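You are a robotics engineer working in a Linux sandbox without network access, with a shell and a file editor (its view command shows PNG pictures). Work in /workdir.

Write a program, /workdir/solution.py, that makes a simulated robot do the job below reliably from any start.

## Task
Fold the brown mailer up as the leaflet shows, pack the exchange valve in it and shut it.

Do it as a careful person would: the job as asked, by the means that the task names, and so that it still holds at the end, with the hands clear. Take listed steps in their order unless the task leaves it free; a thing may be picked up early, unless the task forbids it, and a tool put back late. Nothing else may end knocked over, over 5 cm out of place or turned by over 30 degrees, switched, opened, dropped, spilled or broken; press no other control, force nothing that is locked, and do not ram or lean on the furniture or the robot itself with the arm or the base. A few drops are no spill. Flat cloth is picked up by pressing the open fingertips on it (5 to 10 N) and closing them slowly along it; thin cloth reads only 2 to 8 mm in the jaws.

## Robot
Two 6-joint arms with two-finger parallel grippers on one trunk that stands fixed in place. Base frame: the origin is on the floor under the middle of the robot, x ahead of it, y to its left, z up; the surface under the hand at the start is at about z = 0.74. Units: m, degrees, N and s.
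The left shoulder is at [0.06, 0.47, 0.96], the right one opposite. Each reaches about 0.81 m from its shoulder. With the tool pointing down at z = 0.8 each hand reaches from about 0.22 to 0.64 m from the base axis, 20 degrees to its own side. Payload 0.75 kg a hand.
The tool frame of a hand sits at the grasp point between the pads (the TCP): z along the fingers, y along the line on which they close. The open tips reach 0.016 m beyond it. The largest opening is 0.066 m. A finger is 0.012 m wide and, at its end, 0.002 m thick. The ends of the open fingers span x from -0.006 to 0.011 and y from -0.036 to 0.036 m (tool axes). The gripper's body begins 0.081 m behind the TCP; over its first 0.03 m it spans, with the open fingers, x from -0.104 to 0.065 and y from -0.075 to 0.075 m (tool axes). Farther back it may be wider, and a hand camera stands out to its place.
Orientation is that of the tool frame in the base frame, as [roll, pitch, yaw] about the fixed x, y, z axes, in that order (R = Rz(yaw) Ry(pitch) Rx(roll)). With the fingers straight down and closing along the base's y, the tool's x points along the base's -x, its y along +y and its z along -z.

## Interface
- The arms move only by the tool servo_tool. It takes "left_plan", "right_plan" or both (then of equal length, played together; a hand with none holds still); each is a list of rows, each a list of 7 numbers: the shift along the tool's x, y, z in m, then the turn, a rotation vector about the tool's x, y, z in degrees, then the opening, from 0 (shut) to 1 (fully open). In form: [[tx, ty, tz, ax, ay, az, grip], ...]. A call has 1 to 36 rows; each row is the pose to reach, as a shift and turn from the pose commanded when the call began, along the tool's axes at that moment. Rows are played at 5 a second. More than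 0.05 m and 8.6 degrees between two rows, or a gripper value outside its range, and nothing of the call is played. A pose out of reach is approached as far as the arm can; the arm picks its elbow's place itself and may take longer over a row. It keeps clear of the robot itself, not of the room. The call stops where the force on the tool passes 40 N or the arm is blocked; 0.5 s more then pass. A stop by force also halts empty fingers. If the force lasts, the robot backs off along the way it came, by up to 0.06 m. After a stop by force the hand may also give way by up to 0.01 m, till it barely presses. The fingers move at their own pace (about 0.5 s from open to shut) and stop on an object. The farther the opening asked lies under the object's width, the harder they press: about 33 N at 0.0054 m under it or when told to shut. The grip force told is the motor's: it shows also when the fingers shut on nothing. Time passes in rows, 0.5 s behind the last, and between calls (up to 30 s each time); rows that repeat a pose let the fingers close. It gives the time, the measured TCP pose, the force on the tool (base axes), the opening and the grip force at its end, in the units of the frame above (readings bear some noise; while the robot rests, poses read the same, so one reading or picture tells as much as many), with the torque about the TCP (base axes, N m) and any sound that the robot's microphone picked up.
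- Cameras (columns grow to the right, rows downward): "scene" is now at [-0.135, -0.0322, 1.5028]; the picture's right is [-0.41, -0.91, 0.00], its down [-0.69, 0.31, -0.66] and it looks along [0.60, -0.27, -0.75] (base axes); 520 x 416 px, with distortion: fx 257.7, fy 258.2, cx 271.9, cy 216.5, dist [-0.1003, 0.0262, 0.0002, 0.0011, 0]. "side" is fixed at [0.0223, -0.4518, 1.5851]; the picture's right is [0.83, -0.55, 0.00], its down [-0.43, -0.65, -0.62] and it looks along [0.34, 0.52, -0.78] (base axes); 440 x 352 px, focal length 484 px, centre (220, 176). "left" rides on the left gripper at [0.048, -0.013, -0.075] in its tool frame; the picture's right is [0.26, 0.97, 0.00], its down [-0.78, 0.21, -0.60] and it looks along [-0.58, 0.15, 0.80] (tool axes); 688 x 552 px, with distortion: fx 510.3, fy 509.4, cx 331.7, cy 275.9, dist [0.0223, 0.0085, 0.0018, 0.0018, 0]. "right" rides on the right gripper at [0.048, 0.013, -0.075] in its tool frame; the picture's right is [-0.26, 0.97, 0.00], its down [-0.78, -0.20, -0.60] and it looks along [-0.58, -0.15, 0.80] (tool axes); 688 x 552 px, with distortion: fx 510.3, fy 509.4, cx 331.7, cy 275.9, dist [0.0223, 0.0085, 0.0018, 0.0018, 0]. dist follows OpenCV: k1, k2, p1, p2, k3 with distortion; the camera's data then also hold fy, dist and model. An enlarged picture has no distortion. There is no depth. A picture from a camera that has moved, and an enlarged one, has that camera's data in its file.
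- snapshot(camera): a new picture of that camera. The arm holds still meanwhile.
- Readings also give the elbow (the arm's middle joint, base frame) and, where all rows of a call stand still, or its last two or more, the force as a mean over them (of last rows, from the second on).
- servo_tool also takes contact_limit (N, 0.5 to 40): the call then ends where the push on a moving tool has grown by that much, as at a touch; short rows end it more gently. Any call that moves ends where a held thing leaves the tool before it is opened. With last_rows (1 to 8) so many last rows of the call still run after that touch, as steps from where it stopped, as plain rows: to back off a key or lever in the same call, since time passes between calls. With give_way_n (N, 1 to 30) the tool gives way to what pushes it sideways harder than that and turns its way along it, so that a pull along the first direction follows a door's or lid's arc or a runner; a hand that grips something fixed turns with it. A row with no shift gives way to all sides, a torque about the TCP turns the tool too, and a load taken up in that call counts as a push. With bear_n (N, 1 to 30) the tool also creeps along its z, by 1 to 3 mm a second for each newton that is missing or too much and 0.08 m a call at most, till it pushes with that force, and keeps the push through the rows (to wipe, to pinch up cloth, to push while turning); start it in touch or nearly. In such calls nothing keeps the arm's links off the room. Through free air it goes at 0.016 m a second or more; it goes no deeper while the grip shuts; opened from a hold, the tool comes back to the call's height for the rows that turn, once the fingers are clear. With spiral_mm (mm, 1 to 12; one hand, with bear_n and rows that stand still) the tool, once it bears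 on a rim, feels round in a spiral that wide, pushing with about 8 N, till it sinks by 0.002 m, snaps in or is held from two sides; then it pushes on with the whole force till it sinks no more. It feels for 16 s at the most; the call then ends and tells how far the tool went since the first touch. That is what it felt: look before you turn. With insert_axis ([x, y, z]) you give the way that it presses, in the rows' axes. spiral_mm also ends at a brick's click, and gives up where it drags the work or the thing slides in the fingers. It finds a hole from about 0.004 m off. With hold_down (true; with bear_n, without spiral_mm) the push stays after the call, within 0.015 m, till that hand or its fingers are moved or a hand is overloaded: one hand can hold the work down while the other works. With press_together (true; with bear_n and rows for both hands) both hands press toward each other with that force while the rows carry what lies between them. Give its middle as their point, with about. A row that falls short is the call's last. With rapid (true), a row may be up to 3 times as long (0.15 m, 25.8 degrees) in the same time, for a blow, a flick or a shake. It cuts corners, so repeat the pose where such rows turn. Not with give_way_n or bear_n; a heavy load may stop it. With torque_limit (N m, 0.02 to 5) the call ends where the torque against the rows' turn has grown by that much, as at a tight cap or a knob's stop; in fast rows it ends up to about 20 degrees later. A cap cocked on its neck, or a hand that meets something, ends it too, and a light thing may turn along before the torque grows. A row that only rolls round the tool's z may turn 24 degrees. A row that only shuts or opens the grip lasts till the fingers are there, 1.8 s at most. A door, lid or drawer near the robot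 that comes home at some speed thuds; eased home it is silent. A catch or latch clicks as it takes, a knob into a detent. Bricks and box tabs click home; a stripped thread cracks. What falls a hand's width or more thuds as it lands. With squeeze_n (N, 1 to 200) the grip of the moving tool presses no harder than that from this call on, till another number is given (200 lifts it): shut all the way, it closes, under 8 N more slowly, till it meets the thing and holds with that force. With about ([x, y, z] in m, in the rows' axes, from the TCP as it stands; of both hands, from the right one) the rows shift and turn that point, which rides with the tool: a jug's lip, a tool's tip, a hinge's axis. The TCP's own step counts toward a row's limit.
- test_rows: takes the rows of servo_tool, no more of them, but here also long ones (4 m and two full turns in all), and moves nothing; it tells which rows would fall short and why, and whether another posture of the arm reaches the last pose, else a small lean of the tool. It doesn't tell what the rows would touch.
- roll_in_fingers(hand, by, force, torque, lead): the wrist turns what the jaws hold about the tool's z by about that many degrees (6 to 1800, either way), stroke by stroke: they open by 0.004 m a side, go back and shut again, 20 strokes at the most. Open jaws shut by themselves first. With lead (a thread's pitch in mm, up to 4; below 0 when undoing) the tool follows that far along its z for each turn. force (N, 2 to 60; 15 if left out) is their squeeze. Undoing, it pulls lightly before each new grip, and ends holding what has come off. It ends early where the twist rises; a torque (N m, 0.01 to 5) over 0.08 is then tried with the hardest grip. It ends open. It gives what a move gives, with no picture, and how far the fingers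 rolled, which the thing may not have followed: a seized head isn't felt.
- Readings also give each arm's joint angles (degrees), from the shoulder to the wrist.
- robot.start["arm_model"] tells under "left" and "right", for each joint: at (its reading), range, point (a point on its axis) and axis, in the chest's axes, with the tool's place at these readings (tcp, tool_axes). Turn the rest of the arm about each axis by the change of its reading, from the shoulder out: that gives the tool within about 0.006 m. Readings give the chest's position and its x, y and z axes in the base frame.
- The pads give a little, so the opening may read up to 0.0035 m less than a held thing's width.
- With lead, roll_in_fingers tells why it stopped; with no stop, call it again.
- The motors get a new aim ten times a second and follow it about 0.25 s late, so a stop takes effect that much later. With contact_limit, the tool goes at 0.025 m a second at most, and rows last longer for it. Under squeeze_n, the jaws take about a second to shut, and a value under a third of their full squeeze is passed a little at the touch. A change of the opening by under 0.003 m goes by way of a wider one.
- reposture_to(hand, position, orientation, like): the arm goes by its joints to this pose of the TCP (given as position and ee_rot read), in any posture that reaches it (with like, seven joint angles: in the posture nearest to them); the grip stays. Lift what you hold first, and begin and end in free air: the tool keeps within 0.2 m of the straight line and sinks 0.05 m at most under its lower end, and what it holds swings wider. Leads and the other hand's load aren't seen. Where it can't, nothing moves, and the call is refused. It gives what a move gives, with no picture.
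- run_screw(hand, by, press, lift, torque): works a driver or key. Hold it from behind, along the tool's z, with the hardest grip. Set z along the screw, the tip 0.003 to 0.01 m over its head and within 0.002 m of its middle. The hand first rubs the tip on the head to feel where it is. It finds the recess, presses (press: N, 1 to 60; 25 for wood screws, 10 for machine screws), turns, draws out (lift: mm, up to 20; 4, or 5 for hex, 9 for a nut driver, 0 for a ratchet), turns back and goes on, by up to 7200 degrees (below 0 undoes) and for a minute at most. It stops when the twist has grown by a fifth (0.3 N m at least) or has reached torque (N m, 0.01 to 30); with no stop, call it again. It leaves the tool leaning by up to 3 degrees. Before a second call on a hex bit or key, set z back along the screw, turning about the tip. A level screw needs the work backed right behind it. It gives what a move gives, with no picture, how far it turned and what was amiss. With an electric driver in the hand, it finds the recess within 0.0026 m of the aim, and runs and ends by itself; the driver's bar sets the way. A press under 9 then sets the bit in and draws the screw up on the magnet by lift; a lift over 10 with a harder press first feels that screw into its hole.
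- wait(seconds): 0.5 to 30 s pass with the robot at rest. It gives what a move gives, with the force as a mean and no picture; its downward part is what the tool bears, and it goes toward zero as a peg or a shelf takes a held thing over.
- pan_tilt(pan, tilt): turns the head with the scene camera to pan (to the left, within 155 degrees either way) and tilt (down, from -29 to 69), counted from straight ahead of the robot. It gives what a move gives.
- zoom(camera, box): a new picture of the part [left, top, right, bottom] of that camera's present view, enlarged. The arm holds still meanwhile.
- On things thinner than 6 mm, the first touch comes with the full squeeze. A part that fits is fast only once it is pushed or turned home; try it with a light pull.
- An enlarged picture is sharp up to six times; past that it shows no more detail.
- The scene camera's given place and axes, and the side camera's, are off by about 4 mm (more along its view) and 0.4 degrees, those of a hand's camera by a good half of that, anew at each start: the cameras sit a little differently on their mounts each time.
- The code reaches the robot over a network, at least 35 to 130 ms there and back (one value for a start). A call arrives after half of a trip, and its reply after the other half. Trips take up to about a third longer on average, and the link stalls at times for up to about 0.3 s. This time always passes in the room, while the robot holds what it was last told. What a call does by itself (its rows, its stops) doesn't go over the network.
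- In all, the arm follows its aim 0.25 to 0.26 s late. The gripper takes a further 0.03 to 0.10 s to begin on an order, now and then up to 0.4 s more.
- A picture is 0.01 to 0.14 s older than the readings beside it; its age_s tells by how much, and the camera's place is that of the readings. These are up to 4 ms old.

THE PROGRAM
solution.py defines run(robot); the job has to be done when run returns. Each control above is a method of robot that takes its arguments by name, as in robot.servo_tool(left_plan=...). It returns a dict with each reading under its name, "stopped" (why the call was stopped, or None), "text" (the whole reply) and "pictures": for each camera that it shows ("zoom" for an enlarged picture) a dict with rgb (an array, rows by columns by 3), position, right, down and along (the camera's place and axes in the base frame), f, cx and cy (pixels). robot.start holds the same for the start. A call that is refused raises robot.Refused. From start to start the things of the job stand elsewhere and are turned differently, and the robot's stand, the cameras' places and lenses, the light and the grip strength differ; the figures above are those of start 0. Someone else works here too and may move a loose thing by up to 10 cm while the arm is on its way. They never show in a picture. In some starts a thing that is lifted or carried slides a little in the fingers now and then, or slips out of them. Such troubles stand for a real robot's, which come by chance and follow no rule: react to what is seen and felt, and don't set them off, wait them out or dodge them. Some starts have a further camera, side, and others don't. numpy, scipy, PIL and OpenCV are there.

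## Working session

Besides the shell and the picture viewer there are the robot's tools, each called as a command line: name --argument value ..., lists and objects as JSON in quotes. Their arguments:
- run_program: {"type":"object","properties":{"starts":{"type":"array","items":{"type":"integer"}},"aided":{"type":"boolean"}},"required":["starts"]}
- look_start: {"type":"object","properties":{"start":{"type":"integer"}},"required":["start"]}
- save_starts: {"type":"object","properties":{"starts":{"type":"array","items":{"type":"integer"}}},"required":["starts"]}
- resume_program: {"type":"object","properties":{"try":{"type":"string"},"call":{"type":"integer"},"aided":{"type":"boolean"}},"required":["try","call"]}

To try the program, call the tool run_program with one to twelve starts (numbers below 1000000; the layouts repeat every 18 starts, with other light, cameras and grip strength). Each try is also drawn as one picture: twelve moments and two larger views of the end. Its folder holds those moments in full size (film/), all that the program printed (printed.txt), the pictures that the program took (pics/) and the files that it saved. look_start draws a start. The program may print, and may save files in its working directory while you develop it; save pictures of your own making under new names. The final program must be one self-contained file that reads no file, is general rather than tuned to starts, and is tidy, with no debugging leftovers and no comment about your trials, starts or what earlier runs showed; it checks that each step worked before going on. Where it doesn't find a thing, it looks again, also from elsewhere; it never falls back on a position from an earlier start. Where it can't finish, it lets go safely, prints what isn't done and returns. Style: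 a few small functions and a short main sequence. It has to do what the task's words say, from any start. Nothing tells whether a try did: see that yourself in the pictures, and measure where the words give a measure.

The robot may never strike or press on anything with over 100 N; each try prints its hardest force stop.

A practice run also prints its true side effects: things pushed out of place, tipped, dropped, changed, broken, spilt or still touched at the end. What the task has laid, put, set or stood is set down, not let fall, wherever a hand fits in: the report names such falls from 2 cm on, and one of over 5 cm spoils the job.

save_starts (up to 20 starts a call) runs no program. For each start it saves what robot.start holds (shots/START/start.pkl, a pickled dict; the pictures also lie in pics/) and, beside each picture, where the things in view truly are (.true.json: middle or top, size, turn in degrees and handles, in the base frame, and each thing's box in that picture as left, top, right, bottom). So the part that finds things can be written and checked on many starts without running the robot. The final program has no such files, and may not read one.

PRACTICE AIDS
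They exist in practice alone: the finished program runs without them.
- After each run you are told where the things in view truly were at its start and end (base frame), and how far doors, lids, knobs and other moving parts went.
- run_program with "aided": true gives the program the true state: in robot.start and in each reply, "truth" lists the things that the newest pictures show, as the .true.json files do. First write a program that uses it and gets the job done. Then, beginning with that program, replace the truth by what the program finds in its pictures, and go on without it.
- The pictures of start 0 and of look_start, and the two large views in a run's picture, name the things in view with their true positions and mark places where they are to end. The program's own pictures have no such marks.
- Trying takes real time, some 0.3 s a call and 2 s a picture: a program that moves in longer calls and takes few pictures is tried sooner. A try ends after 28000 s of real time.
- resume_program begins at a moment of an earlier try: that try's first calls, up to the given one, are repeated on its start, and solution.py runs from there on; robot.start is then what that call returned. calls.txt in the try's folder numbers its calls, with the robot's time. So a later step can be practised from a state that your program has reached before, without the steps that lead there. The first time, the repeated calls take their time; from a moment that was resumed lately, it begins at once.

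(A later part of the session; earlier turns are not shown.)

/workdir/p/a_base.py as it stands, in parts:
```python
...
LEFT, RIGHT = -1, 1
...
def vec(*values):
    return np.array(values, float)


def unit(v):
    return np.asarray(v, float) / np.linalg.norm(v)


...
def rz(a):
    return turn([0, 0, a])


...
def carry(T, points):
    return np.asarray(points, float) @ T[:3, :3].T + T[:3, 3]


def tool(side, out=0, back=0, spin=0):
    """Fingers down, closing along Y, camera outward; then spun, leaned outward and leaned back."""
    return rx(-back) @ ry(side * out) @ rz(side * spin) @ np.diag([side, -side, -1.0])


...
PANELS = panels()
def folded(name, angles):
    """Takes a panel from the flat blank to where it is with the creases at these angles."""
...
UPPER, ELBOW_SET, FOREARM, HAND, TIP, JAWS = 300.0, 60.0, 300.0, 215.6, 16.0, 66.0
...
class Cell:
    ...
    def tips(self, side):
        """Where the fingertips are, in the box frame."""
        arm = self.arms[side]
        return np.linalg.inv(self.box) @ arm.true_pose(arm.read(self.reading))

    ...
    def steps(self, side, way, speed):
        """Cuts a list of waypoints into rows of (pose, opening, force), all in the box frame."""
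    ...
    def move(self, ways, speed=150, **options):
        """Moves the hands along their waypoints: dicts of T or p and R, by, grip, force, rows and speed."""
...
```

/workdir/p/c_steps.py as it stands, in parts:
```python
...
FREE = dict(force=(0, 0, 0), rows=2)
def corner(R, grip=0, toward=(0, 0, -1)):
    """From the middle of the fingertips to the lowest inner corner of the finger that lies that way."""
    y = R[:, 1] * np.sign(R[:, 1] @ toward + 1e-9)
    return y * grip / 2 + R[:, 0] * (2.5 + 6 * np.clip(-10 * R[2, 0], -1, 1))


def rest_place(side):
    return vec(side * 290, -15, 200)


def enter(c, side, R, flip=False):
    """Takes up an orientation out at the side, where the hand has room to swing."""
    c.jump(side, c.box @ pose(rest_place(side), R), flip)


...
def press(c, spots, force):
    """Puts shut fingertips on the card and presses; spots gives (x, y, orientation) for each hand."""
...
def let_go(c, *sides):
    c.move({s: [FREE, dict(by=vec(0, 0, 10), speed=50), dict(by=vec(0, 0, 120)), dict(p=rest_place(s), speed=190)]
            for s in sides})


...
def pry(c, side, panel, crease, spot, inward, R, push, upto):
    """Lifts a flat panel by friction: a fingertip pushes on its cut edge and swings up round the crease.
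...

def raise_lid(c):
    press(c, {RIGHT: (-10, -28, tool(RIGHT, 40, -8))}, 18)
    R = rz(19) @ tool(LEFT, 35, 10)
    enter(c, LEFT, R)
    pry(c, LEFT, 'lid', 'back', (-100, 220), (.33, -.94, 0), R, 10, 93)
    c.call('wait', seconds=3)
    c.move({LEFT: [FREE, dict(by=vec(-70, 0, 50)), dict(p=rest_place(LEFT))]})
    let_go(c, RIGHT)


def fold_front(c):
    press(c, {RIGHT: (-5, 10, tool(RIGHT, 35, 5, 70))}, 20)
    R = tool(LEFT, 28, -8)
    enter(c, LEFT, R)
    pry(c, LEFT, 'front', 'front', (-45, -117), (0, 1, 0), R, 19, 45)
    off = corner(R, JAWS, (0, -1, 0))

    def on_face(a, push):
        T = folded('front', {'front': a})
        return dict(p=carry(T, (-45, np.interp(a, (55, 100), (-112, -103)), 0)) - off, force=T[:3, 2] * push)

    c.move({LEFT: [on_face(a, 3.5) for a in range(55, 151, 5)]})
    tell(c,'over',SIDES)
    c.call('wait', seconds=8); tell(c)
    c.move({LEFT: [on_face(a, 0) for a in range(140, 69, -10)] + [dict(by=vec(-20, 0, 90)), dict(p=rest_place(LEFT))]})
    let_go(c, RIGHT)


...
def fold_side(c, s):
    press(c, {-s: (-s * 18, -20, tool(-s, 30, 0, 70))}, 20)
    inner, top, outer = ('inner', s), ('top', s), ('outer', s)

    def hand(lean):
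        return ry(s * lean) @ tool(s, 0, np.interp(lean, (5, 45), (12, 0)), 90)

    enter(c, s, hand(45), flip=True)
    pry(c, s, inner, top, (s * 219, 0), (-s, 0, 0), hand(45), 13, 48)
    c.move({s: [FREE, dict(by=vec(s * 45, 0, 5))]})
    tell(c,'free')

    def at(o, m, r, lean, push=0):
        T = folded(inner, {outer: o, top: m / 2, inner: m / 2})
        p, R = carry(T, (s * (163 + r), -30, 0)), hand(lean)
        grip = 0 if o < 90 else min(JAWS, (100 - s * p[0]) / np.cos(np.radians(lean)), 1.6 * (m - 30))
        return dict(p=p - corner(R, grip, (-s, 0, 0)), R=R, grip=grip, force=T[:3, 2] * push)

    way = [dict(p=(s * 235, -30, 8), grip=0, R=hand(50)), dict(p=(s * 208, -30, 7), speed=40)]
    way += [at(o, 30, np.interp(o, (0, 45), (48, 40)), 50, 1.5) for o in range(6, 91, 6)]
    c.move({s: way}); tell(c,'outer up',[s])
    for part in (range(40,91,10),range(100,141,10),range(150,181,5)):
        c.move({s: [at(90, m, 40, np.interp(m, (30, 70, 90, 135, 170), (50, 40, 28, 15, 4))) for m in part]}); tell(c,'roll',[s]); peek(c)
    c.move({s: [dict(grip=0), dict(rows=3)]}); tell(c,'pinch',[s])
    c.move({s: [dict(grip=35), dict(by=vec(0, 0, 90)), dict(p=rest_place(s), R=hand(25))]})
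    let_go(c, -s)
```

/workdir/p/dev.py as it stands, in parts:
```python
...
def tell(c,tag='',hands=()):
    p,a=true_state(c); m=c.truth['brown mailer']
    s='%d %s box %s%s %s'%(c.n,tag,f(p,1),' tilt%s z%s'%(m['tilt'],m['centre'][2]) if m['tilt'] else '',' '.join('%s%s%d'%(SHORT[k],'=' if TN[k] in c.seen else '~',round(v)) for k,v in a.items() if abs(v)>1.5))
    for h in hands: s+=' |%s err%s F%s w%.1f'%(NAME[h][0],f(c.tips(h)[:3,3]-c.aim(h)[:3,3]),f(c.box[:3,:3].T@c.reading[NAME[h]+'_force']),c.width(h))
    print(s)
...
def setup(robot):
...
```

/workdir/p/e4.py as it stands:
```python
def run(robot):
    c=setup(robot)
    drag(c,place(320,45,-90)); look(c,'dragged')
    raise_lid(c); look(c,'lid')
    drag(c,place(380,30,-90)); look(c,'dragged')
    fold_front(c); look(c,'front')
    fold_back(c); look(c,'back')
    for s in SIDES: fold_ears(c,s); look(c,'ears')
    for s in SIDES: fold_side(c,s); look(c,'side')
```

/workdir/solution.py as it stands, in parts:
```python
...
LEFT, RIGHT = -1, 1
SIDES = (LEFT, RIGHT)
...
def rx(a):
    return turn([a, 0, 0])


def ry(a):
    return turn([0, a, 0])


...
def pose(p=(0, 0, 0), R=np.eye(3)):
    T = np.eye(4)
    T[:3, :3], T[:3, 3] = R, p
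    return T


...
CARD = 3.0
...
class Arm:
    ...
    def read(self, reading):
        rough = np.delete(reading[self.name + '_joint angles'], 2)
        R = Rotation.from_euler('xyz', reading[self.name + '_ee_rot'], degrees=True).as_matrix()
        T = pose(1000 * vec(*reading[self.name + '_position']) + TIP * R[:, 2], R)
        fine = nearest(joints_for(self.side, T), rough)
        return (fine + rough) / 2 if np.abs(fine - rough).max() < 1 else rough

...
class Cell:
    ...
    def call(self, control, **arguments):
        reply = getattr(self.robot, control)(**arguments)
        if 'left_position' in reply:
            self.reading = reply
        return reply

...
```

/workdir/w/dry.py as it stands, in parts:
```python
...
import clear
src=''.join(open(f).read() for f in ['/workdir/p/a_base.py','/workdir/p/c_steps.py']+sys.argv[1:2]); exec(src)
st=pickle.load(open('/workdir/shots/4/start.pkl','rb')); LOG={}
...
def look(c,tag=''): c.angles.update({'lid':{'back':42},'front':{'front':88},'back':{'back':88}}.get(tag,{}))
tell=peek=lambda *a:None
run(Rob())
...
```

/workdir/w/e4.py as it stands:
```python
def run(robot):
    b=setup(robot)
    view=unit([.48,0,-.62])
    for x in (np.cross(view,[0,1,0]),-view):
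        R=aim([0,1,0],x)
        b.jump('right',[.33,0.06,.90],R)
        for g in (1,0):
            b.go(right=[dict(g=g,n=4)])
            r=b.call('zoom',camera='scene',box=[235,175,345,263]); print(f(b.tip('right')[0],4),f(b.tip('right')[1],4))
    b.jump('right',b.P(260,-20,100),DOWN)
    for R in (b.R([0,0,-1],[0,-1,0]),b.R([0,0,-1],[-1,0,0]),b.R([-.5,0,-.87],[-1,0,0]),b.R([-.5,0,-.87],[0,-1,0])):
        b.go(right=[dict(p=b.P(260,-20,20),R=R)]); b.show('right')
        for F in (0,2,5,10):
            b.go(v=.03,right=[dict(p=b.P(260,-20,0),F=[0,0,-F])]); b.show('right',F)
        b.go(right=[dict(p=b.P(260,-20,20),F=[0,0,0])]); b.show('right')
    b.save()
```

```bash
cd /workdir && cat >> p/dev.py <<'E'
def trace(c,ways,every=2,speed=150,hands=None):
    rows={s:c.steps(s,w,speed) for s,w in ways.items()}; n=max(map(len,rows.values()))
    for i in range(0,n,every):
        c.move({s:[dict(T=T,grip=g,force=F,speed=1e4) for T,g,F in (r+r[-1:]*n)[i:min(n,i+every)]] for s,r in rows.items()})
        tell(c,'r%d'%(i+every),hands or list(ways))
E
cat > p/e5.py <<'E'
def run(robot):
    c=setup(robot)
    side,panel,crease,spot,inward,R,push,upto=LEFT,'lid','back',(-100,220),(.33,-.94,0),rz(19)@tool(LEFT,35,10),10,36
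    inward, spot = unit(inward), vec(*spot, 0)
    off = corner(R, JAWS, -inward)
    start = spot - 5 * inward - off
    table = vec(0, 0, c.tips(side)[2, 3] + off[2])
    hold = c.box[:3, :3].T @ c.arms[-side].force
    way = [dict(p=start + table, force=(0, 0, -1.5), rows=2), dict(p=spot + table - off, rows=3),
           dict(force=push * inward - (0, 0, 1.5), rows=4)]
    _, away, at, _ = PANELS[crease]
    lever = spot[:2] @ away - at
    peak = 2 * np.ptp(PANELS[crease][3] @ away[::-1]) / lever
    for a in range(3, upto + 1, 3):
        T = folded(panel, {**c.angles, crease: a})
        force = np.interp(a, (30, 60), (push, push / 2)) * inward + (0, 0, peak * np.interp(a, (0, 15, 25, 45), (.3, 1, 1, .55)))
        way.append(dict(p=carry(T, spot) + table - off, force=T[:3, :3] @ force))
    trace(c,{side: way, -side: [dict(rows=5), dict(force=hold - .6 * push * inward, rows=4), dict(rows=10)]},1)
E
./mk p/e5.py 23 14
```

```text
(no output)
```

resume_program --try "023_start4" --call 14 --aided true

```text
start 4: the program ran to its end; ended at 47 s after 21 calls; force stops 0; side effects: mailer is still touched; picture: runs/024_start4/film.png
truly, at the start (base frame, m): brown mailer middle [0.32, 0.021, 0.741], turned -83.0 degrees; exchange valve middle [0.491, -0.175, 0.763], turned 6.0 degrees; brown mailer inside top [0.324, 0.021, 0.743], turned -83.0 degrees; brown mailer right wall top middle [0.339, -0.138, 0.741], turned to 0.0 degrees (shut 90.0, open 0.0); brown mailer right inner wall middle [0.342, -0.17, 0.741], turned to 0.0 degrees (shut 90.0, open 0.0); brown mailer right outer wall middle [0.335, -0.106, 0.741], turned to -0.0 degrees (shut 90.0, open 0.0); brown mailer right front ear middle [0.248, -0.109, 0.741],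 turned to -0.0 degrees (shut 90.0, open 0.0); brown mailer left outer wall middle [0.306, 0.148, 0.741], turned to -0.0 degrees (shut 90.0, open 0.0); brown mailer left back ear middle [0.393, 0.151, 0.741], turned to 0.0 degrees (shut 90.0, open 0.0); brown mailer left wall top middle [0.302, 0.18, 0.741], turned to 0.0 degrees (shut 90.0, open 0.0); brown mailer right back ear middle [0.42, -0.09, 0.741], turned to 0.0 degrees (shut 90.0, open 0.0); brown mailer left inner wall middle [0.299, 0.211, 0.741], turned to 0.0 degrees (shut 90.0, open 0.0); brown mailer left front ear middle [0.221, 0.131, 0.741], turned to -0.0 degrees (shut 90.0, open 0.0); brown mailer back wall middle [0.408, 0.031, 0.741], turned to -0.0 degrees (shut 90.0, open 0.0); brown mailer front wall middle [0.233, 0.011, 0.741], turned to 0.0 degrees (shut 90.0, open 0.0); brown mailer left lid wing middle [0.483, 0.148, 0.741], turned to 0.0 degrees (shut 90.0, open 0.0)
truly, at the end (base frame, m): brown mailer middle [0.324, 0.041, 0.741], turned -88.0 degrees; exchange valve middle [0.491, -0.175, 0.763], turned 6.0 degrees; brown mailer inside top [0.328, 0.042, 0.743], turned -88.0 degrees; brown mailer front wall middle [0.236, 0.038, 0.742], turned to 0.1 degrees (shut 90.0, open 0.0); brown mailer left lid wing middle [0.495, 0.157, 0.747], turned to 1.3 degrees (shut 90.0, open 0.0); brown mailer back wall middle [0.412, 0.045, 0.742], turned to 0.2 degrees (shut 90.0, open 0.0); brown mailer left outer wall middle [0.319, 0.169, 0.742], turned to 0.0 degrees (shut 90.0, open 0.0); brown mailer left back ear middle [0.406, 0.166, 0.742], turned to 0.0 degrees (shut 90.0, open 0.0); brown mailer left front ear middle [0.233, 0.159, 0.742], turned to 0.0 degrees (shut 90.0, open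 0.0); brown mailer lid middle [0.498, 0.048, 0.746], turned to 4.0 degrees (shut 90.0, open 0.0); brown mailer right outer wall middle [0.329, -0.086, 0.742], turned to 0.1 degrees (shut 90.0, open 0.0); brown mailer right front ear middle [0.242, -0.083, 0.742], turned to 0.0 degrees (shut 90.0, open 0.0); brown mailer left wall top middle [0.318, 0.201, 0.742], turned to 0.2 degrees (shut 90.0, open 0.0); brown mailer right wall top middle [0.331, -0.118, 0.742], turned to 0.3 degrees (shut 90.0, open 0.0); brown mailer tuck flap middle [0.581, 0.052, 0.752], turned to -0.0 degrees (shut 90.0, open 0.0); brown mailer right back ear middle [0.416, -0.076, 0.742], turned to 0.0 degrees (shut 90.0, open 0.0)
truly, parts that move: brown mailer right wall top turns from 90 (shut) to 0 (open) degrees: 0 at the start, 0 to 0.3 on the way, 0.3 at the end; brown mailer right inner wall turns from 90 (shut) to 0 (open) degrees: 0 at the start, 0 to 0 on the way, -0 at the end; brown mailer right outer wall turns from 90 (shut) to 0 (open) degrees: -0 at the start, -0 to 0.1 on the way, 0.1 at the end; brown mailer right front ear turns from 90 (shut) to 0 (open) degrees: -0 at the start, -0 to -0 on the way, 0 at the end; brown mailer left outer wall turns from 90 (shut) to 0 (open) degrees: -0 at the start, -0 to -0 on the way, 0 at the end; brown mailer left back ear turns from 90 (shut) to 0 (open) degrees: 0 at the start, 0 to 0 on the way, 0 at the end; brown mailer left wall top turns from 90 (shut) to 0 (open) degrees: 0 at the start, 0 to 0.2 on the way, 0.2 at the end; brown mailer right back ear turns from 90 (shut) to 0 (open) degrees: 0 at the start, 0 to 0 on the way, 0 at the end
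15 r1 box [324.0, 41.0, -87.8]  |l err[1, 0, 1] F[-1, -1, 3] w65.8 |r err[-1, 1, -1] F[6, -2, 21] w0.0
16 r2 box [324.0, 41.0, -87.7]  |l err[1, 0, 0] F[1, 4, -2] w66.0 |r err[-1, 1, -1] F[8, -3, 21] w0.0
17 r3 box [324.0, 41.0, -87.7]  |l err[-1, 0, 0] F[2, 3, -1] w66.0 |r err[-1, 1, -1] F[7, -3, 22] w0.0
18 r4 box [324.0, 41.0, -87.7]  |l err[-1, 0, 0] F[2, 4, -1] w66.0 |r err[-1, 1, -1] F[8, -3, 22] w0.0
19 r5 box [324.0, 41.0, -87.7]  |l err[0, 1, 0] F[1, 4, -2] w66.0 |r err[-1, 1, -1] F[6, -2, 22] w0.0
20 r6 box [324.0, 41.0, -87.7]  |l err[0, 0, 0] F[1, 6, -2] w66.0 |r err[-1, 1, -1] F[7, -5, 22] w0.0
21 r7 box [324.0, 41.0, -87.8]  |l err[0, 0, 0] F[1, 8, -2] w66.0 |r err[-1, 0, -1] F[4, -4, 21] w0.0
22 r8 box [324.0, 41.0, -87.8]  |l err[-1, 0, 1] F[2, 12, -2] w66.0 |r err[-1, 0, -1] F[5, -6, 20] w0.0
23 r9 box [324.0, 41.0, -87.8]  |l err[-1, 0, 1] F[0, 13, -2] w66.0 |r err[-1, 1, -1] F[9, -8, 23] w0.0
24 r10 box [324.0, 41.0, -87.8] back=2 lid=2 |l err[-1, -1, 2] F[-1, 12, -3] w66.0 |r err[-2, 1, -1] F[8, -8, 22] w0.0
25 r11 box [324.0, 41.0, -87.8] back=4 lid=4 |l err[-1, -1, 1] F[-1, 11, -2] w66.0 |r err[-2, 1, -1] F[6, -7, 22] w0.0
26 r12 box [324.0, 41.0, -87.8] back=6 lid=6 |l err[-1, 0, 2] F[-1, 10, -2] w66.0 |r err[-2, 1, -1] F[7, -6, 22] w0.0
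27 r13 box [324.0, 41.0, -87.8] back=7 lid=7 Lw=2 |l err[-1, -1, 2] F[-2, 11, -2] w66.0 |r err[-2, 1, -1] F[6, -7, 22] w0.0
28 r14 box [324.0, 41.0, -87.8] back=9 lid=9 Lw=2 |l err[-1, -1, 1] F[-1, 11, -1] w66.0 |r err[-2, 1, -1] F[5, -6, 22] w0.0
29 r15 box [324.0, 41.0, -87.8] back=11 lid=11 Lw=3 |l err[-2, -1, 2] F[-1, 11, -1] w66.0 |r err[-2, 1, -1] F[6, -7, 21] w0.0
30 r16 box [324.0, 41.0, -87.8] back=13 lid=13 Lw=3 |l err[-1, -2, 2] F[-1, 12, -1] w66.0 |r err[-2, 1, -1] F[5, -6, 21] w0.0
31 r17 box [324.0, 41.0, -87.8] back=14 lid=14 Lw=4 |l err[-2, -1, 0] F[0, 12, 0] w66.0 |r err[-2, 1, -1] F[6, -6, 20] w0.0
32 r18 box [324.0, 41.0, -87.8] back=15 lid=17 Lw=4 |l err[-2, -1, -1] F[0, 11, -1] w66.0 |r err[-2, 1, -1] F[5, -5, 20] w0.0
33 r19 box [324.0, 41.0, -87.8] back=15 lid=21 Lw=4 |l err[-2, -2, -2] F[0, 9, 0] w66.0 |r err[-2, 1, -1] F[5, -7, 20] w0.0
34 r20 box [324.0, 41.0, -87.8] lid=4 |l err[17, -26, -9] F[3, 4, -2] w66.0 |r err[-2, 1, -1] F[2, -6, 19] w0.0
35 r21 box [324.0, 41.0, -87.8] lid=4 |l err[17, -25, -10] F[2, 4, -2] w66.0 |r err[-2, 1, -1] F[4, -5, 20] w0.0
```

```bash
cd /workdir && sed -i "s/side,panel,crease,spot,inward,R,push,upto=.*/side,panel,crease,spot,inward,R,push,upto=LEFT,'front','front',(-45,-117),(0,1,0),tool(LEFT,28,-8),19,45/" p/e5.py && ./mk p/e5.py 23 30
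```

```text
(no output)
```

resume_program --try "023_start4" --call 30 --aided true

```text
start 4: the program crashed; ended at 83 s after 10 calls; force stops 1, the hardest at 40 N; side effects: none; picture: runs/025_start4/film.png
truly, at the start (base frame, m): brown mailer middle [0.32, 0.021, 0.741], turned -83.0 degrees; exchange valve middle [0.491, -0.175, 0.763], turned 6.0 degrees; brown mailer inside top [0.324, 0.021, 0.743], turned -83.0 degrees; brown mailer right wall top middle [0.339, -0.138, 0.741], turned to 0.0 degrees (shut 90.0, open 0.0); brown mailer right inner wall middle [0.342, -0.17, 0.741], turned to 0.0 degrees (shut 90.0, open 0.0); brown mailer right outer wall middle [0.335, -0.106, 0.741], turned to -0.0 degrees (shut 90.0, open 0.0); brown mailer right front ear middle [0.248, -0.109, 0.741], turned to -0.0 degrees (shut 90.0, open 0.0); brown mailer left outer wall middle [0.306, 0.148, 0.741], turned to -0.0 degrees (shut 90.0, open 0.0); brown mailer left back ear middle [0.393, 0.151, 0.741], turned to 0.0 degrees (shut 90.0, open 0.0); brown mailer left wall top middle [0.302, 0.18, 0.741], turned to 0.0 degrees (shut 90.0, open 0.0); brown mailer right back ear middle [0.42, -0.09, 0.741], turned to 0.0 degrees (shut 90.0, open 0.0); brown mailer left inner wall middle [0.299, 0.211, 0.741], turned to 0.0 degrees (shut 90.0, open 0.0); brown mailer left front ear middle [0.221, 0.131, 0.741], turned to -0.0 degrees (shut 90.0, open 0.0); brown mailer back wall middle [0.408, 0.031, 0.741], turned to -0.0 degrees (shut 90.0, open 0.0); brown mailer front wall middle [0.233, 0.011, 0.741], turned to 0.0 degrees (shut 90.0, open 0.0); brown mailer left lid wing middle [0.483, 0.148, 0.741], turned to 0.0 degrees (shut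 90.0, open 0.0)
truly, at the end (base frame, m): brown mailer middle [0.359, 0.03, 0.742], turned -89.0 degrees; exchange valve middle [0.495, -0.176, 0.763], turned 6.0 degrees; brown mailer inside top [0.363, 0.03, 0.743], turned -89.0 degrees; brown mailer front wall middle [0.271, 0.029, 0.742], turned to 1.2 degrees (shut 90.0, open 0.0); brown mailer left front ear middle [0.271, 0.15, 0.742], turned to 0.2 degrees (shut 90.0, open 0.0); brown mailer back wall middle [0.446, 0.03, 0.746], turned to 9.5 degrees (shut 90.0, open 0.0); brown mailer left outer wall middle [0.357, 0.157, 0.742], turned to 0.2 degrees (shut 90.0, open 0.0); brown mailer right outer wall middle [0.36, -0.098, 0.742], turned to 0.6 degrees (shut 90.0, open 0.0); brown mailer left wall top middle [0.357, 0.189, 0.742], turned to 0.4 degrees (shut 90.0, open 0.0); brown mailer left back ear middle [0.444, 0.152, 0.746], turned to 0.0 degrees (shut 90.0, open 0.0); brown mailer right back ear middle [0.446, -0.091, 0.746], turned to 0.0 degrees (shut 90.0, open 0.0); brown mailer right front ear middle [0.273, -0.092, 0.742], turned to 0.0 degrees (shut 90.0, open 0.0); brown mailer right wall top middle [0.36, -0.13, 0.742], turned to 0.3 degrees (shut 90.0, open 0.0); brown mailer lid middle [0.531, 0.031, 0.763], turned to 2.4 degrees (shut 90.0, open 0.0); brown mailer left inner wall middle [0.357, 0.221, 0.742], turned to -0.0 degrees (shut 90.0, open 0.0); brown mailer right inner wall middle [0.361, -0.162, 0.743], turned to 0.0 degrees (shut 90.0, open 0.0)
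truly, parts that move: brown mailer right wall top turns from 90 (shut) to 0 (open) degrees: 0 at the start, 0 to 0.6 on the way, 0.3 at the end; brown mailer right inner wall turns from 90 (shut) to 0 (open) degrees: 0 at the start, 0 to 0.1 on the way, 0 at the end; brown mailer right outer wall turns from 90 (shut) to 0 (open) degrees: -0 at the start, -0 to 0.6 on the way, 0.6 at the end; brown mailer right front ear turns from 90 (shut) to 0 (open) degrees: -0 at the start, -0 to -0 on the way, 0 at the end; brown mailer left outer wall turns from 90 (shut) to 0 (open) degrees: -0 at the start, -0 to 0.2 on the way, 0.2 at the end; brown mailer left back ear turns from 90 (shut) to 0 (open) degrees: 0 at the start, 0 to 0 on the way, 0 at the end; brown mailer left wall top turns from 90 (shut) to 0 (open) degrees: 0 at the start, 0 to 0.6 on the way, 0.4 at the end; brown mailer right back ear turns from 90 (shut) to 0 (open) degrees: 0 at the start, 0 to 0 on the way, 0 at the end
31 r1 box [357.0, 32.0, -88.2] back=9 lid=2 |l err[4, -2, 2] F[1, 0, 1] w65.9 |r err[-2, -1, -1] F[5, -3, 22] w0.0
32 r2 box [357.0, 32.0, -88.2] back=9 lid=2 |l err[3, -2, 0] F[2, 0, -2] w65.6 |r err[-2, -1, -1] F[5, -3, 23] w0.0
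33 r3 box [357.0, 32.0, -88.2] back=9 lid=2 |l err[1, 0, 0] F[1, 0, -1] w65.6 |r err[-2, -1, -1] F[5, -3, 22] w0.0
34 r4 box [357.0, 32.0, -88.2] back=9 lid=2 |l err[0, -1, 0] F[-1, -2, 2] w65.6 |r err[-2, -1, -1] F[5, -3, 21] w0.0
35 r5 box [357.0, 32.0, -88.2] back=9 lid=2 |l err[-1, -2, -1] F[-3, -2, 2] w65.8 |r err[-2, -1, -1] F[4, -3, 22] w0.0
36 r6 box [357.0, 32.0, -88.2] back=9 lid=2 |l err[0, -1, 0] F[-3, -7, 2] w65.9 |r err[-1, -1, -1] F[5, 1, 21] w0.0
37 r7 box [357.0, 32.0, -88.2] back=9 lid=2 |l err[0, 0, 0] F[-10, -11, 8] w65.9 |r err[-1, -1, -1] F[4, 2, 25] w0.0
38 r8 box [357.0, 32.0, -88.2] back=9 lid=2 |l err[0, 0, -1] F[-4, -14, 6] w65.8 |r err[-2, -1, -1] F[1, 7, 22] w0.0
39 r9 box [357.0, 32.0, -88.2] back=9 lid=2 |l err[1, 0, -1] F[-8, -18, 7] w65.8 |r err[-1, -1, -1] F[2, 9, 21] w0.0
Traceback (most recent call last):
  File "solution.py", line 536, in run
    trace(c,{side: way, -side: [dict(rows=5), dict(force=hold - .6 * push * inward, rows=4), dict(rows=10)]},1)
    ~~~~~^^^^^^^^^^^^^^^^^^^^^^^^^^^^^^^^^^^^^^^^^^^^^^^^^^^^^^^^^^^^^^^^^^^^^^^^^^^^^^^^^^^^^^^^^^^^^^^^^^^^^^
  File "solution.py", line 342, in trace
    c.move({s:[dict(T=T,grip=g,force=F,speed=1e4) for T,g,F in (r+r[-1:]*n)[i:min(n,i+every)]] for s,r in rows.items()})
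    ~~~~~~^^^^^^^^^^^^^^^^^^^^^^^^^^^^^^^^^^^^^^^^^^^^^^^^^^^^^^^^^^^^^^^^^^^^^^^^^^^^^^^^^^^^^^^^^^^^^^^^^^^^^^^^^^^^^^
  File "solution.py", line 287, in move
    raise Trouble(f'a move was stopped ({stopped})')
<run_path>.Trouble: a move was stopped (stopped in row 1 (right hand): the force on the tool passed its limit at 40 N (the readings are from after the stop); the commanded pose is now the measured one)
```

```bash
cd /workdir && cat > p/e5.py <<'E'
def run(robot):
    c=setup(robot)
    side,panel,crease,spot,inward,R,push,upto=LEFT,'lid','back',(-100,220),(.33,-.94,0),rz(19)@tool(LEFT,35,10),5.5,36
    inward, spot = unit(inward), vec(*spot, 0)
    off = corner(R, JAWS, -inward)
    start = spot - 5 * inward - off
    table = vec(0, 0, c.tips(side)[2, 3] + off[2])
    hold = c.box[:3, :3].T @ c.arms[-side].force
    way = [dict(p=start + table, force=(0, 0, -1.5), rows=2), dict(p=spot + table - off, rows=3),
           dict(force=push * inward - (0, 0, 1.5), rows=4)]
    c.move({side: way, -side: [dict(rows=5), dict(force=hold - .6 * push * inward, rows=4)]}); way=[]
    for a in (2,4,6,8,10,12,14,17,20,24,28,33,38,44,50):
        T = folded(panel, {'back':a,'lid':np.interp(a,(0,13,25,45),(0,13,11,6))})
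        force = push * inward + (0, 0, 2.4 * np.interp(a, (0, 15, 25, 45), (.3, 1, 1, .55)))
        way.append(dict(p=carry(T, spot) + table - off, force=T[:3, :3] @ force))
    trace(c,{side: way},2)
E
./mk p/e5.py 23 14
```

```text
(no output)
```

resume_program --try "023_start4" --call 14 --aided true

```text
start 4: the program ran to its end; ended at 41 s after 9 calls; force stops 0; side effects: mailer is still touched; picture: runs/026_start4/film.png
truly, at the start (base frame, m): brown mailer middle [0.32, 0.021, 0.741], turned -83.0 degrees; exchange valve middle [0.491, -0.175, 0.763], turned 6.0 degrees; brown mailer inside top [0.324, 0.021, 0.743], turned -83.0 degrees; brown mailer right wall top middle [0.339, -0.138, 0.741], turned to 0.0 degrees (shut 90.0, open 0.0); brown mailer right inner wall middle [0.342, -0.17, 0.741], turned to 0.0 degrees (shut 90.0, open 0.0); brown mailer right outer wall middle [0.335, -0.106, 0.741], turned to -0.0 degrees (shut 90.0, open 0.0); brown mailer right front ear middle [0.248, -0.109, 0.741], turned to -0.0 degrees (shut 90.0, open 0.0); brown mailer left outer wall middle [0.306, 0.148, 0.741], turned to -0.0 degrees (shut 90.0, open 0.0); brown mailer left back ear middle [0.393, 0.151, 0.741], turned to 0.0 degrees (shut 90.0, open 0.0); brown mailer left wall top middle [0.302, 0.18, 0.741], turned to 0.0 degrees (shut 90.0, open 0.0); brown mailer right back ear middle [0.42, -0.09, 0.741], turned to 0.0 degrees (shut 90.0, open 0.0); brown mailer left inner wall middle [0.299, 0.211, 0.741], turned to 0.0 degrees (shut 90.0, open 0.0); brown mailer left front ear middle [0.221, 0.131, 0.741], turned to -0.0 degrees (shut 90.0, open 0.0); brown mailer back wall middle [0.408, 0.031, 0.741],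 turned to -0.0 degrees (shut 90.0, open 0.0); brown mailer front wall middle [0.233, 0.011, 0.741], turned to 0.0 degrees (shut 90.0, open 0.0); brown mailer left lid wing middle [0.483, 0.148, 0.741], turned to 0.0 degrees (shut 90.0, open 0.0)
truly, at the end (base frame, m): brown mailer middle [0.324, 0.041, 0.741], turned -88.0 degrees; exchange valve middle [0.491, -0.175, 0.763], turned 6.0 degrees; brown mailer inside top [0.328, 0.041, 0.743], turned -88.0 degrees; brown mailer front wall middle [0.236, 0.038, 0.742], turned to 0.1 degrees (shut 90.0, open 0.0); brown mailer back wall middle [0.412, 0.045, 0.742], turned to 0.4 degrees (shut 90.0, open 0.0); brown mailer left outer wall middle [0.319, 0.169, 0.742], turned to 0.0 degrees (shut 90.0, open 0.0); brown mailer left front ear middle [0.233, 0.159, 0.742], turned to 0.0 degrees (shut 90.0, open 0.0); brown mailer right outer wall middle [0.329, -0.086, 0.742], turned to 0.1 degrees (shut 90.0, open 0.0); brown mailer right front ear middle [0.242, -0.083, 0.742], turned to 0.0 degrees (shut 90.0, open 0.0); brown mailer left back ear middle [0.406, 0.166, 0.742], turned to 0.0 degrees (shut 90.0, open 0.0); brown mailer left wall top middle [0.318, 0.201, 0.742], turned to 0.2 degrees (shut 90.0, open 0.0); brown mailer left lid wing middle [0.495, 0.157, 0.742], turned to 0.9 degrees (shut 90.0, open 0.0); brown mailer right wall top middle [0.331, -0.118, 0.742], turned to 0.3 degrees (shut 90.0, open 0.0); brown mailer right back ear middle [0.416, -0.076, 0.742], turned to 0.0 degrees (shut 90.0, open 0.0); brown mailer lid middle [0.498, 0.048, 0.742], turned to -0.7 degrees (shut 90.0, open 0.0); brown mailer left inner wall middle [0.316, 0.233, 0.742], turned to -0.0 degrees (shut 90.0, open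 0.0)
truly, parts that move: brown mailer right wall top turns from 90 (shut) to 0 (open) degrees: 0 at the start, 0 to 0.3 on the way, 0.3 at the end; brown mailer right inner wall turns from 90 (shut) to 0 (open) degrees: 0 at the start, 0 to 0 on the way, 0 at the end; brown mailer right outer wall turns from 90 (shut) to 0 (open) degrees: -0 at the start, -0 to 0.1 on the way, 0.1 at the end; brown mailer right front ear turns from 90 (shut) to 0 (open) degrees: -0 at the start, -0 to -0 on the way, 0 at the end; brown mailer left outer wall turns from 90 (shut) to 0 (open) degrees: -0 at the start, -0 to -0 on the way, 0 at the end; brown mailer left back ear turns from 90 (shut) to 0 (open) degrees: 0 at the start, 0 to 0 on the way, 0 at the end; brown mailer left wall top turns from 90 (shut) to 0 (open) degrees: 0 at the start, 0 to 0.2 on the way, 0.2 at the end; brown mailer right back ear turns from 90 (shut) to 0 (open) degrees: 0 at the start, 0 to 0 on the way, 0 at the end
16 r2 box [324.0, 41.0, -87.8] back=4 lid=3 |l err[-2, 0, 0] F[0, 7, -3] w65.9
17 r4 box [324.0, 41.0, -87.8] back=8 lid=7 |l err[-2, 0, 0] F[0, 8, -2] w65.9
18 r6 box [324.0, 41.0, -87.8] back=12 lid=10 Lw=2 |l err[-2, 0, 0] F[0, 8, -2] w65.9
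19 r8 box [324.0, 41.0, -87.8]  |l err[12, -17, -3] F[3, 3, -2] w65.9
20 r10 box [324.0, 41.0, -87.8]  |l err[9, -14, -4] F[2, 4, -2] w65.9
21 r12 box [324.0, 41.0, -87.8]  |l err[9, -14, -6] F[2, 4, -2] w65.9
22 r14 box [324.0, 41.0, -87.8]  |l err[7, -12, -7] F[2, 4, -2] w65.9
23 r16 box [324.0, 41.0, -87.8]  |l err[6, -11, -8] F[2, 5, -1] w65.9
```

```bash
cd /workdir && python - <<'E'
import re
s=open('p/c_steps.py').read()
a=s.index('def raise_lid'); b=s.index('def fold_front')
s=s[:a]+'''def scoop(side, lean, back=0):
    """Closing along X with the camera to the back, leaned so that the outer finger is a ramp."""
    return ry(side * lean) @ tool(side, 0, back, 90)


def wing_grasp(back, wing, depth=111):
    T = folded(('wing', LEFT), {'back': back, ('wing', LEFT): wing})
    return T @ pose((-depth, 190, CARD / 2), rx(-90) @ tool(LEFT, 78))


def raise_wing(c):
    press(c, {RIGHT: (-5, 185, tool(RIGHT, 35, -15, 0))}, 15)
    enter(c, LEFT, scoop(LEFT, 35), flip=True)
    pry(c, LEFT, ('wing', LEFT), ('wing', LEFT), (-136, 188), (1, 0, 0), scoop(LEFT, 35), 13, 39)
    c.call('wait', seconds=2)
    c.move({LEFT: [FREE, dict(by=vec(-25, 0, 0)), dict(by=vec(-30, 0, 100)), dict(p=rest_place(LEFT))]})
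    let_go(c, RIGHT)


def raise_lid(c):
    press(c, {RIGHT: (-30, -10, tool(RIGHT, 35, -8))}, 15)
    T = wing_grasp(0, 36)
    R = T[:3, :3]
    under = vec(-112, 190, 1) - corner(R, 30)
    enter(c, LEFT, R, flip=True)
    c.move({LEFT: [dict(p=under + (-45, 0, 70), grip=30), dict(p=under + (-40, 0, 8)), dict(p=under + (-35, 0, 0), speed=30),
                   dict(p=under, speed=50), dict(T=T, grip=0, rows=5), dict(rows=2)]})
    tell(c,'pinch',SIDES)
    way = []
    for a in range(3, 97, 3):
        T = folded('lid', {'back': a})
        way.append(dict(T=wing_grasp(a, np.interp(a, (10, 45), (36, 5))), force=T[:3, :3] @ (0, 1, np.interp(a, (0, 15, 25, 45), (.5, 3, 3, 1.6)))))
    trace(c,{LEFT: way},6)
    c.call('wait', seconds=3)
    c.move({LEFT: [dict(T=wing_grasp(a, 10), force=(0, 0, 0)) for a in range(90, 49, -5)]
            + [dict(grip=40, rows=2), dict(by=vec(-70, 0, 10)), dict(p=rest_place(LEFT))]})
    let_go(c, RIGHT)


'''+s[b:]
s=s.replace("(0, 1, 0), R, 19, 45)","(0, 1, 0), R, 17, 45)").replace("tool(RIGHT, 35, 5, 70))}, 20)","tool(RIGHT, 35, 5, 70))}, 17)")
open('p/c_steps.py','w').write(s)
s=open('p/e4.py').read().replace("    raise_lid(c)","    raise_wing(c); look(c,'wing')\n    raise_lid(c)")
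open('p/e4.py','w').write(s)
s=open('w/dry.py').read().replace("tell=peek=","trace=lambda c,w,*a:c.move(w)\ntell=peek=")
open('w/dry.py','w').write(s)
E
python w/dry.py p/e4.py | head -9; ./mk p/e4.py 23 10;  sed -i '/^    drag(c,place(320,45,-90))/d' solution.py
```

```text
drag -1 N q3 26..56 q4 19..62 q5 -101..-59 q2max 135 step 10 slab 52 table 68 hands 111
drag 1 N q3 24..44 q4 24..60 q5 -87..-56 q2max 125 step 5 slab 68 table 68 hands 111
raise_wing 1 N q3 20..43 q4 29..46 q5 -97..-58 q2max 138 step 16 slab 149 table 46 hands 47
raise_wing -1 F q3 -140..-132 q4 -64..-45 q5 -16..2 q2max 133 step 7 slab 151 table 48 hands 47
raise_lid 1 N q3 18..41 q4 16..45 q5 -94..-43 q2max 134 step 9 slab 46 table 50 hands 193
raise_lid -1 F q3 -129..-64 q4 -85..-59 q5 13..156 q2max 140 step 7 slab 106 table 3 hands 73
fold_front 1 N q3 34..45 q4 37..62 q5 -162..-128 q2max 116 step 8 slab 103 table 35 hands 35
fold_front -1 N q3 22..62 q4 10..54 q5 -99..-54 q2max 127 step 14 slab 26 table 60 hands 13
fold_back 1 N q3 13..21 q4 38..60 q5 -150..-116 q2max 113 step 7 slab 58 table 62 hands 96
```

resume_program --try "023_start4" --call 10 --aided true

```text
start 4: the program crashed; ended at 117 s after 34 calls; force stops 1, the hardest at 40 N; side effects: mailer front is still touched; picture: runs/027_start4/film.png
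truly, at the start (base frame, m): brown mailer middle [0.32, 0.021, 0.741], turned -83.0 degrees; exchange valve middle [0.491, -0.175, 0.763], turned 6.0 degrees; brown mailer inside top [0.324, 0.021, 0.743], turned -83.0 degrees; brown mailer right wall top middle [0.339, -0.138, 0.741], turned to 0.0 degrees (shut 90.0, open 0.0); brown mailer right inner wall middle [0.342, -0.17, 0.741], turned to 0.0 degrees (shut 90.0, open 0.0); brown mailer right outer wall middle [0.335, -0.106, 0.741], turned to -0.0 degrees (shut 90.0, open 0.0); brown mailer right front ear middle [0.248, -0.109, 0.741], turned to -0.0 degrees (shut 90.0, open 0.0); brown mailer left outer wall middle [0.306, 0.148, 0.741], turned to -0.0 degrees (shut 90.0, open 0.0); brown mailer left back ear middle [0.393, 0.151, 0.741], turned to 0.0 degrees (shut 90.0, open 0.0); brown mailer left wall top middle [0.302, 0.18, 0.741], turned to 0.0 degrees (shut 90.0, open 0.0); brown mailer right back ear middle [0.42, -0.09, 0.741], turned to 0.0 degrees (shut 90.0, open 0.0); brown mailer left inner wall middle [0.299, 0.211, 0.741], turned to 0.0 degrees (shut 90.0, open 0.0); brown mailer left front ear middle [0.221, 0.131, 0.741], turned to -0.0 degrees (shut 90.0, open 0.0); brown mailer back wall middle [0.408, 0.031, 0.741], turned to -0.0 degrees (shut 90.0, open 0.0); brown mailer front wall middle [0.233, 0.011, 0.741], turned to 0.0 degrees (shut 90.0, open 0.0); brown mailer left lid wing middle [0.483, 0.148, 0.741], turned to 0.0 degrees (shut 90.0, open 0.0)
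truly, at the end (base frame, m): brown mailer middle [0.373, 0.03, 0.742], turned -92.0 degrees; exchange valve middle [0.491, -0.176, 0.763], turned 6.0 degrees; brown mailer inside top [0.377, 0.03, 0.743], turned -92.0 degrees; brown mailer front wall middle [0.285, 0.033, 0.742], turned to 1.2 degrees (shut 90.0, open 0.0); brown mailer left front ear middle [0.29, 0.154, 0.742], turned to 0.1 degrees (shut 90.0, open 0.0); brown mailer back wall middle [0.461, 0.027, 0.741], turned to 0.0 degrees (shut 90.0, open 0.0); brown mailer left outer wall middle [0.377, 0.158, 0.742], turned to 0.0 degrees (shut 90.0, open 0.0); brown mailer right outer wall middle [0.369, -0.097, 0.742], turned to 0.6 degrees (shut 90.0, open 0.0); brown mailer left wall top middle [0.378, 0.19, 0.742], turned to 0.3 degrees (shut 90.0, open 0.0); brown mailer left back ear middle [0.463, 0.148, 0.742], turned to 0.2 degrees (shut 90.0, open 0.0); brown mailer right back ear middle [0.456, -0.094, 0.742], turned to 0.1 degrees (shut 90.0, open 0.0); brown mailer right front ear middle [0.282, -0.088, 0.742], turned to 0.0 degrees (shut 90.0, open 0.0); brown mailer right wall top middle [0.368, -0.13, 0.742], turned to 0.5 degrees (shut 90.0, open 0.0); brown mailer left inner wall middle [0.379, 0.222, 0.742], turned to -0.0 degrees (shut 90.0, open 0.0); brown mailer lid middle [0.547, 0.024, 0.742], turned to 0.1 degrees (shut 90.0, open 0.0); brown mailer right inner wall middle [0.367, -0.161, 0.743], turned to 0.1 degrees (shut 90.0, open 0.0)
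truly, parts that move: brown mailer right wall top turns from 90 (shut) to 0 (open) degrees: 0 at the start, 0 to 0.5 on the way, 0.5 at the end; brown mailer right inner wall turns from 90 (shut) to 0 (open) degrees: 0 at the start, 0 to 0.1 on the way, 0.1 at the end; brown mailer right outer wall turns from 90 (shut) to 0 (open) degrees: -0 at the start, -0 to 0.6 on the way, 0.6 at the end; brown mailer right front ear turns from 90 (shut) to 0 (open) degrees: -0 at the start, -0 to -0 on the way, 0 at the end; brown mailer left outer wall turns from 90 (shut) to 0 (open) degrees: -0 at the start, -0 to 0.2 on the way, 0 at the end; brown mailer left back ear turns from 90 (shut) to 0 (open) degrees: 0 at the start, 0 to 0.2 on the way, 0.2 at the end; brown mailer left wall top turns from 90 (shut) to 0 (open) degrees: 0 at the start, 0 to 0.5 on the way, 0.3 at the end; brown mailer right back ear turns from 90 (shut) to 0 (open) degrees: 0 at the start, 0 to 0.1 on the way, 0.1 at the end
15 pry 1.2 box [324.0, 40.0, -87.8]  |l err[26, -21, -3] F[-1, -1, -3] w65.9 |r err[-1, 1, -1] F[1, 0, 15] w0.0
19 wing box [324.0, 40.0, -87.8] 
23 pinch box [321.0, 39.0, -92.7]  |l err[-5, 3, 0] F[-2, -5, 2] w0.0 |r err[0, 0, -1] F[4, -1, 19] w0.0
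24 r6 box [321.0, 40.0, -92.7]  |l err[2, 3, 7] F[1, 5, -2] w0.0
25 r12 box [321.0, 40.0, -92.7]  |l err[1, 1, 3] F[0, 0, 2] w0.0
26 r18 box [321.0, 40.0, -92.7]  |l err[0, 0, 2] F[2, 2, -3] w0.0
27 r24 box [321.0, 40.0, -92.7]  |l err[1, -1, 2] F[1, 3, -3] w0.0
28 r30 box [321.0, 40.0, -92.7]  |l err[1, -2, 0] F[1, 2, -2] w0.0
29 r36 box [321.0, 40.0, -92.7]  |l err[1, -3, 0] F[1, 3, -3] w0.0
33 lid box [321.0, 40.0, -92.9] 
39 dragged box [371.0, 32.0, -90.9] 
Traceback (most recent call last):
  File "solution.py", line 553, in run
    fold_front(c); look(c,'front')
    ~~~~~~~~~~^^^
  File "solution.py", line 469, in fold_front
    pry(c, LEFT, 'front', 'front', (-45, -117), (0, 1, 0), R, 17, 45)
    ~~~^^^^^^^^^^^^^^^^^^^^^^^^^^^^^^^^^^^^^^^^^^^^^^^^^^^^^^^^^^^^^^
  File "solution.py", line 421, in pry
    c.move({side: way, -side: [dict(rows=5), dict(force=hold - .6 * push * inward, rows=4), dict(rows=10),
    ~~~~~~^^^^^^^^^^^^^^^^^^^^^^^^^^^^^^^^^^^^^^^^^^^^^^^^^^^^^^^^^^^^^^^^^^^^^^^^^^^^^^^^^^^^^^^^^^^^^^^^
  File "solution.py", line 287, in move
    raise Trouble(f'a move was stopped ({stopped})')
<run_path>.Trouble: a move was stopped (stopped in row 13 (right hand): the force on the tool passed its limit at 40 N (the readings are from after the stop); the commanded pose is now the measured one)
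```

```bash
cd /workdir && python - <<'E'
s=open('p/c_steps.py').read()
a=s.index('def pry'); b=s.index('def scoop')
s=s[:a]+'''def pry(c, side, panel, spot, inward, R, push, upto):
    """Lifts a flat panel by friction: a fingertip pushes on its cut edge and swings up round the crease.

    The other hand is pressing the blank down and takes up most of the push.
    """
    inward, spot = unit(inward), vec(*spot, 0)
    off = corner(R, JAWS, -inward)
    start = spot - 5 * inward - off
    c.move({side: [dict(p=start + (0, 0, 110), R=R, grip=JAWS), dict(p=start + (0, 0, 8)),
                   dict(p=start, speed=20), dict(force=(0, 0, -5), rows=2)]})
    table = vec(0, 0, c.tips(side)[2, 3] + off[2])
    hold = c.box[:3, :3].T @ c.arms[-side].force
    c.move({side: [dict(p=start + table, force=4 * inward - (0, 0, 5), rows=2), dict(p=spot + table - off, rows=3),
                   dict(force=push * inward - (0, 0, 5), rows=4)],
            -side: [dict(rows=5), dict(force=hold - .6 * push * inward, rows=4)]})
    tell(c,'push %.1f'%table[2],SIDES)
    _, away, at, outline = PANELS[panel]
    peak = 2 * np.ptp(outline @ away[::-1]) / (spot[:2] @ away - at)
    way = [dict(force=push * inward, rows=2)]
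    for a in range(3, upto + 1, 3):
        T = folded(panel, {**c.angles, panel: a})
        lift = peak * np.interp(a, (0, 15, 25, 45), (.3, 1, 1, .55))
        way.append(dict(p=carry(T, spot) + table - off, force=T[:3, :3] @ (push * inward + (0, 0, lift))))
    trace(c,{side: way},3,hands=SIDES)
    c.move({-side: [dict(force=hold, rows=2)], side: [FREE]})


'''+s[b:]
s=s.replace("pry(c, LEFT, ('wing', LEFT), ('wing', LEFT),","pry(c, LEFT, ('wing', LEFT),").replace("'front', 'front', (-45","'front', (-45").replace("pry(c, s, inner, top,","pry(c, s, inner,")
open('p/c_steps.py','w').write(s)
E
./mk p/e4.py 23 10;  sed -i '/^    drag(c,place(320,45,-90))/d' solution.py
```

```text
(no output)
```

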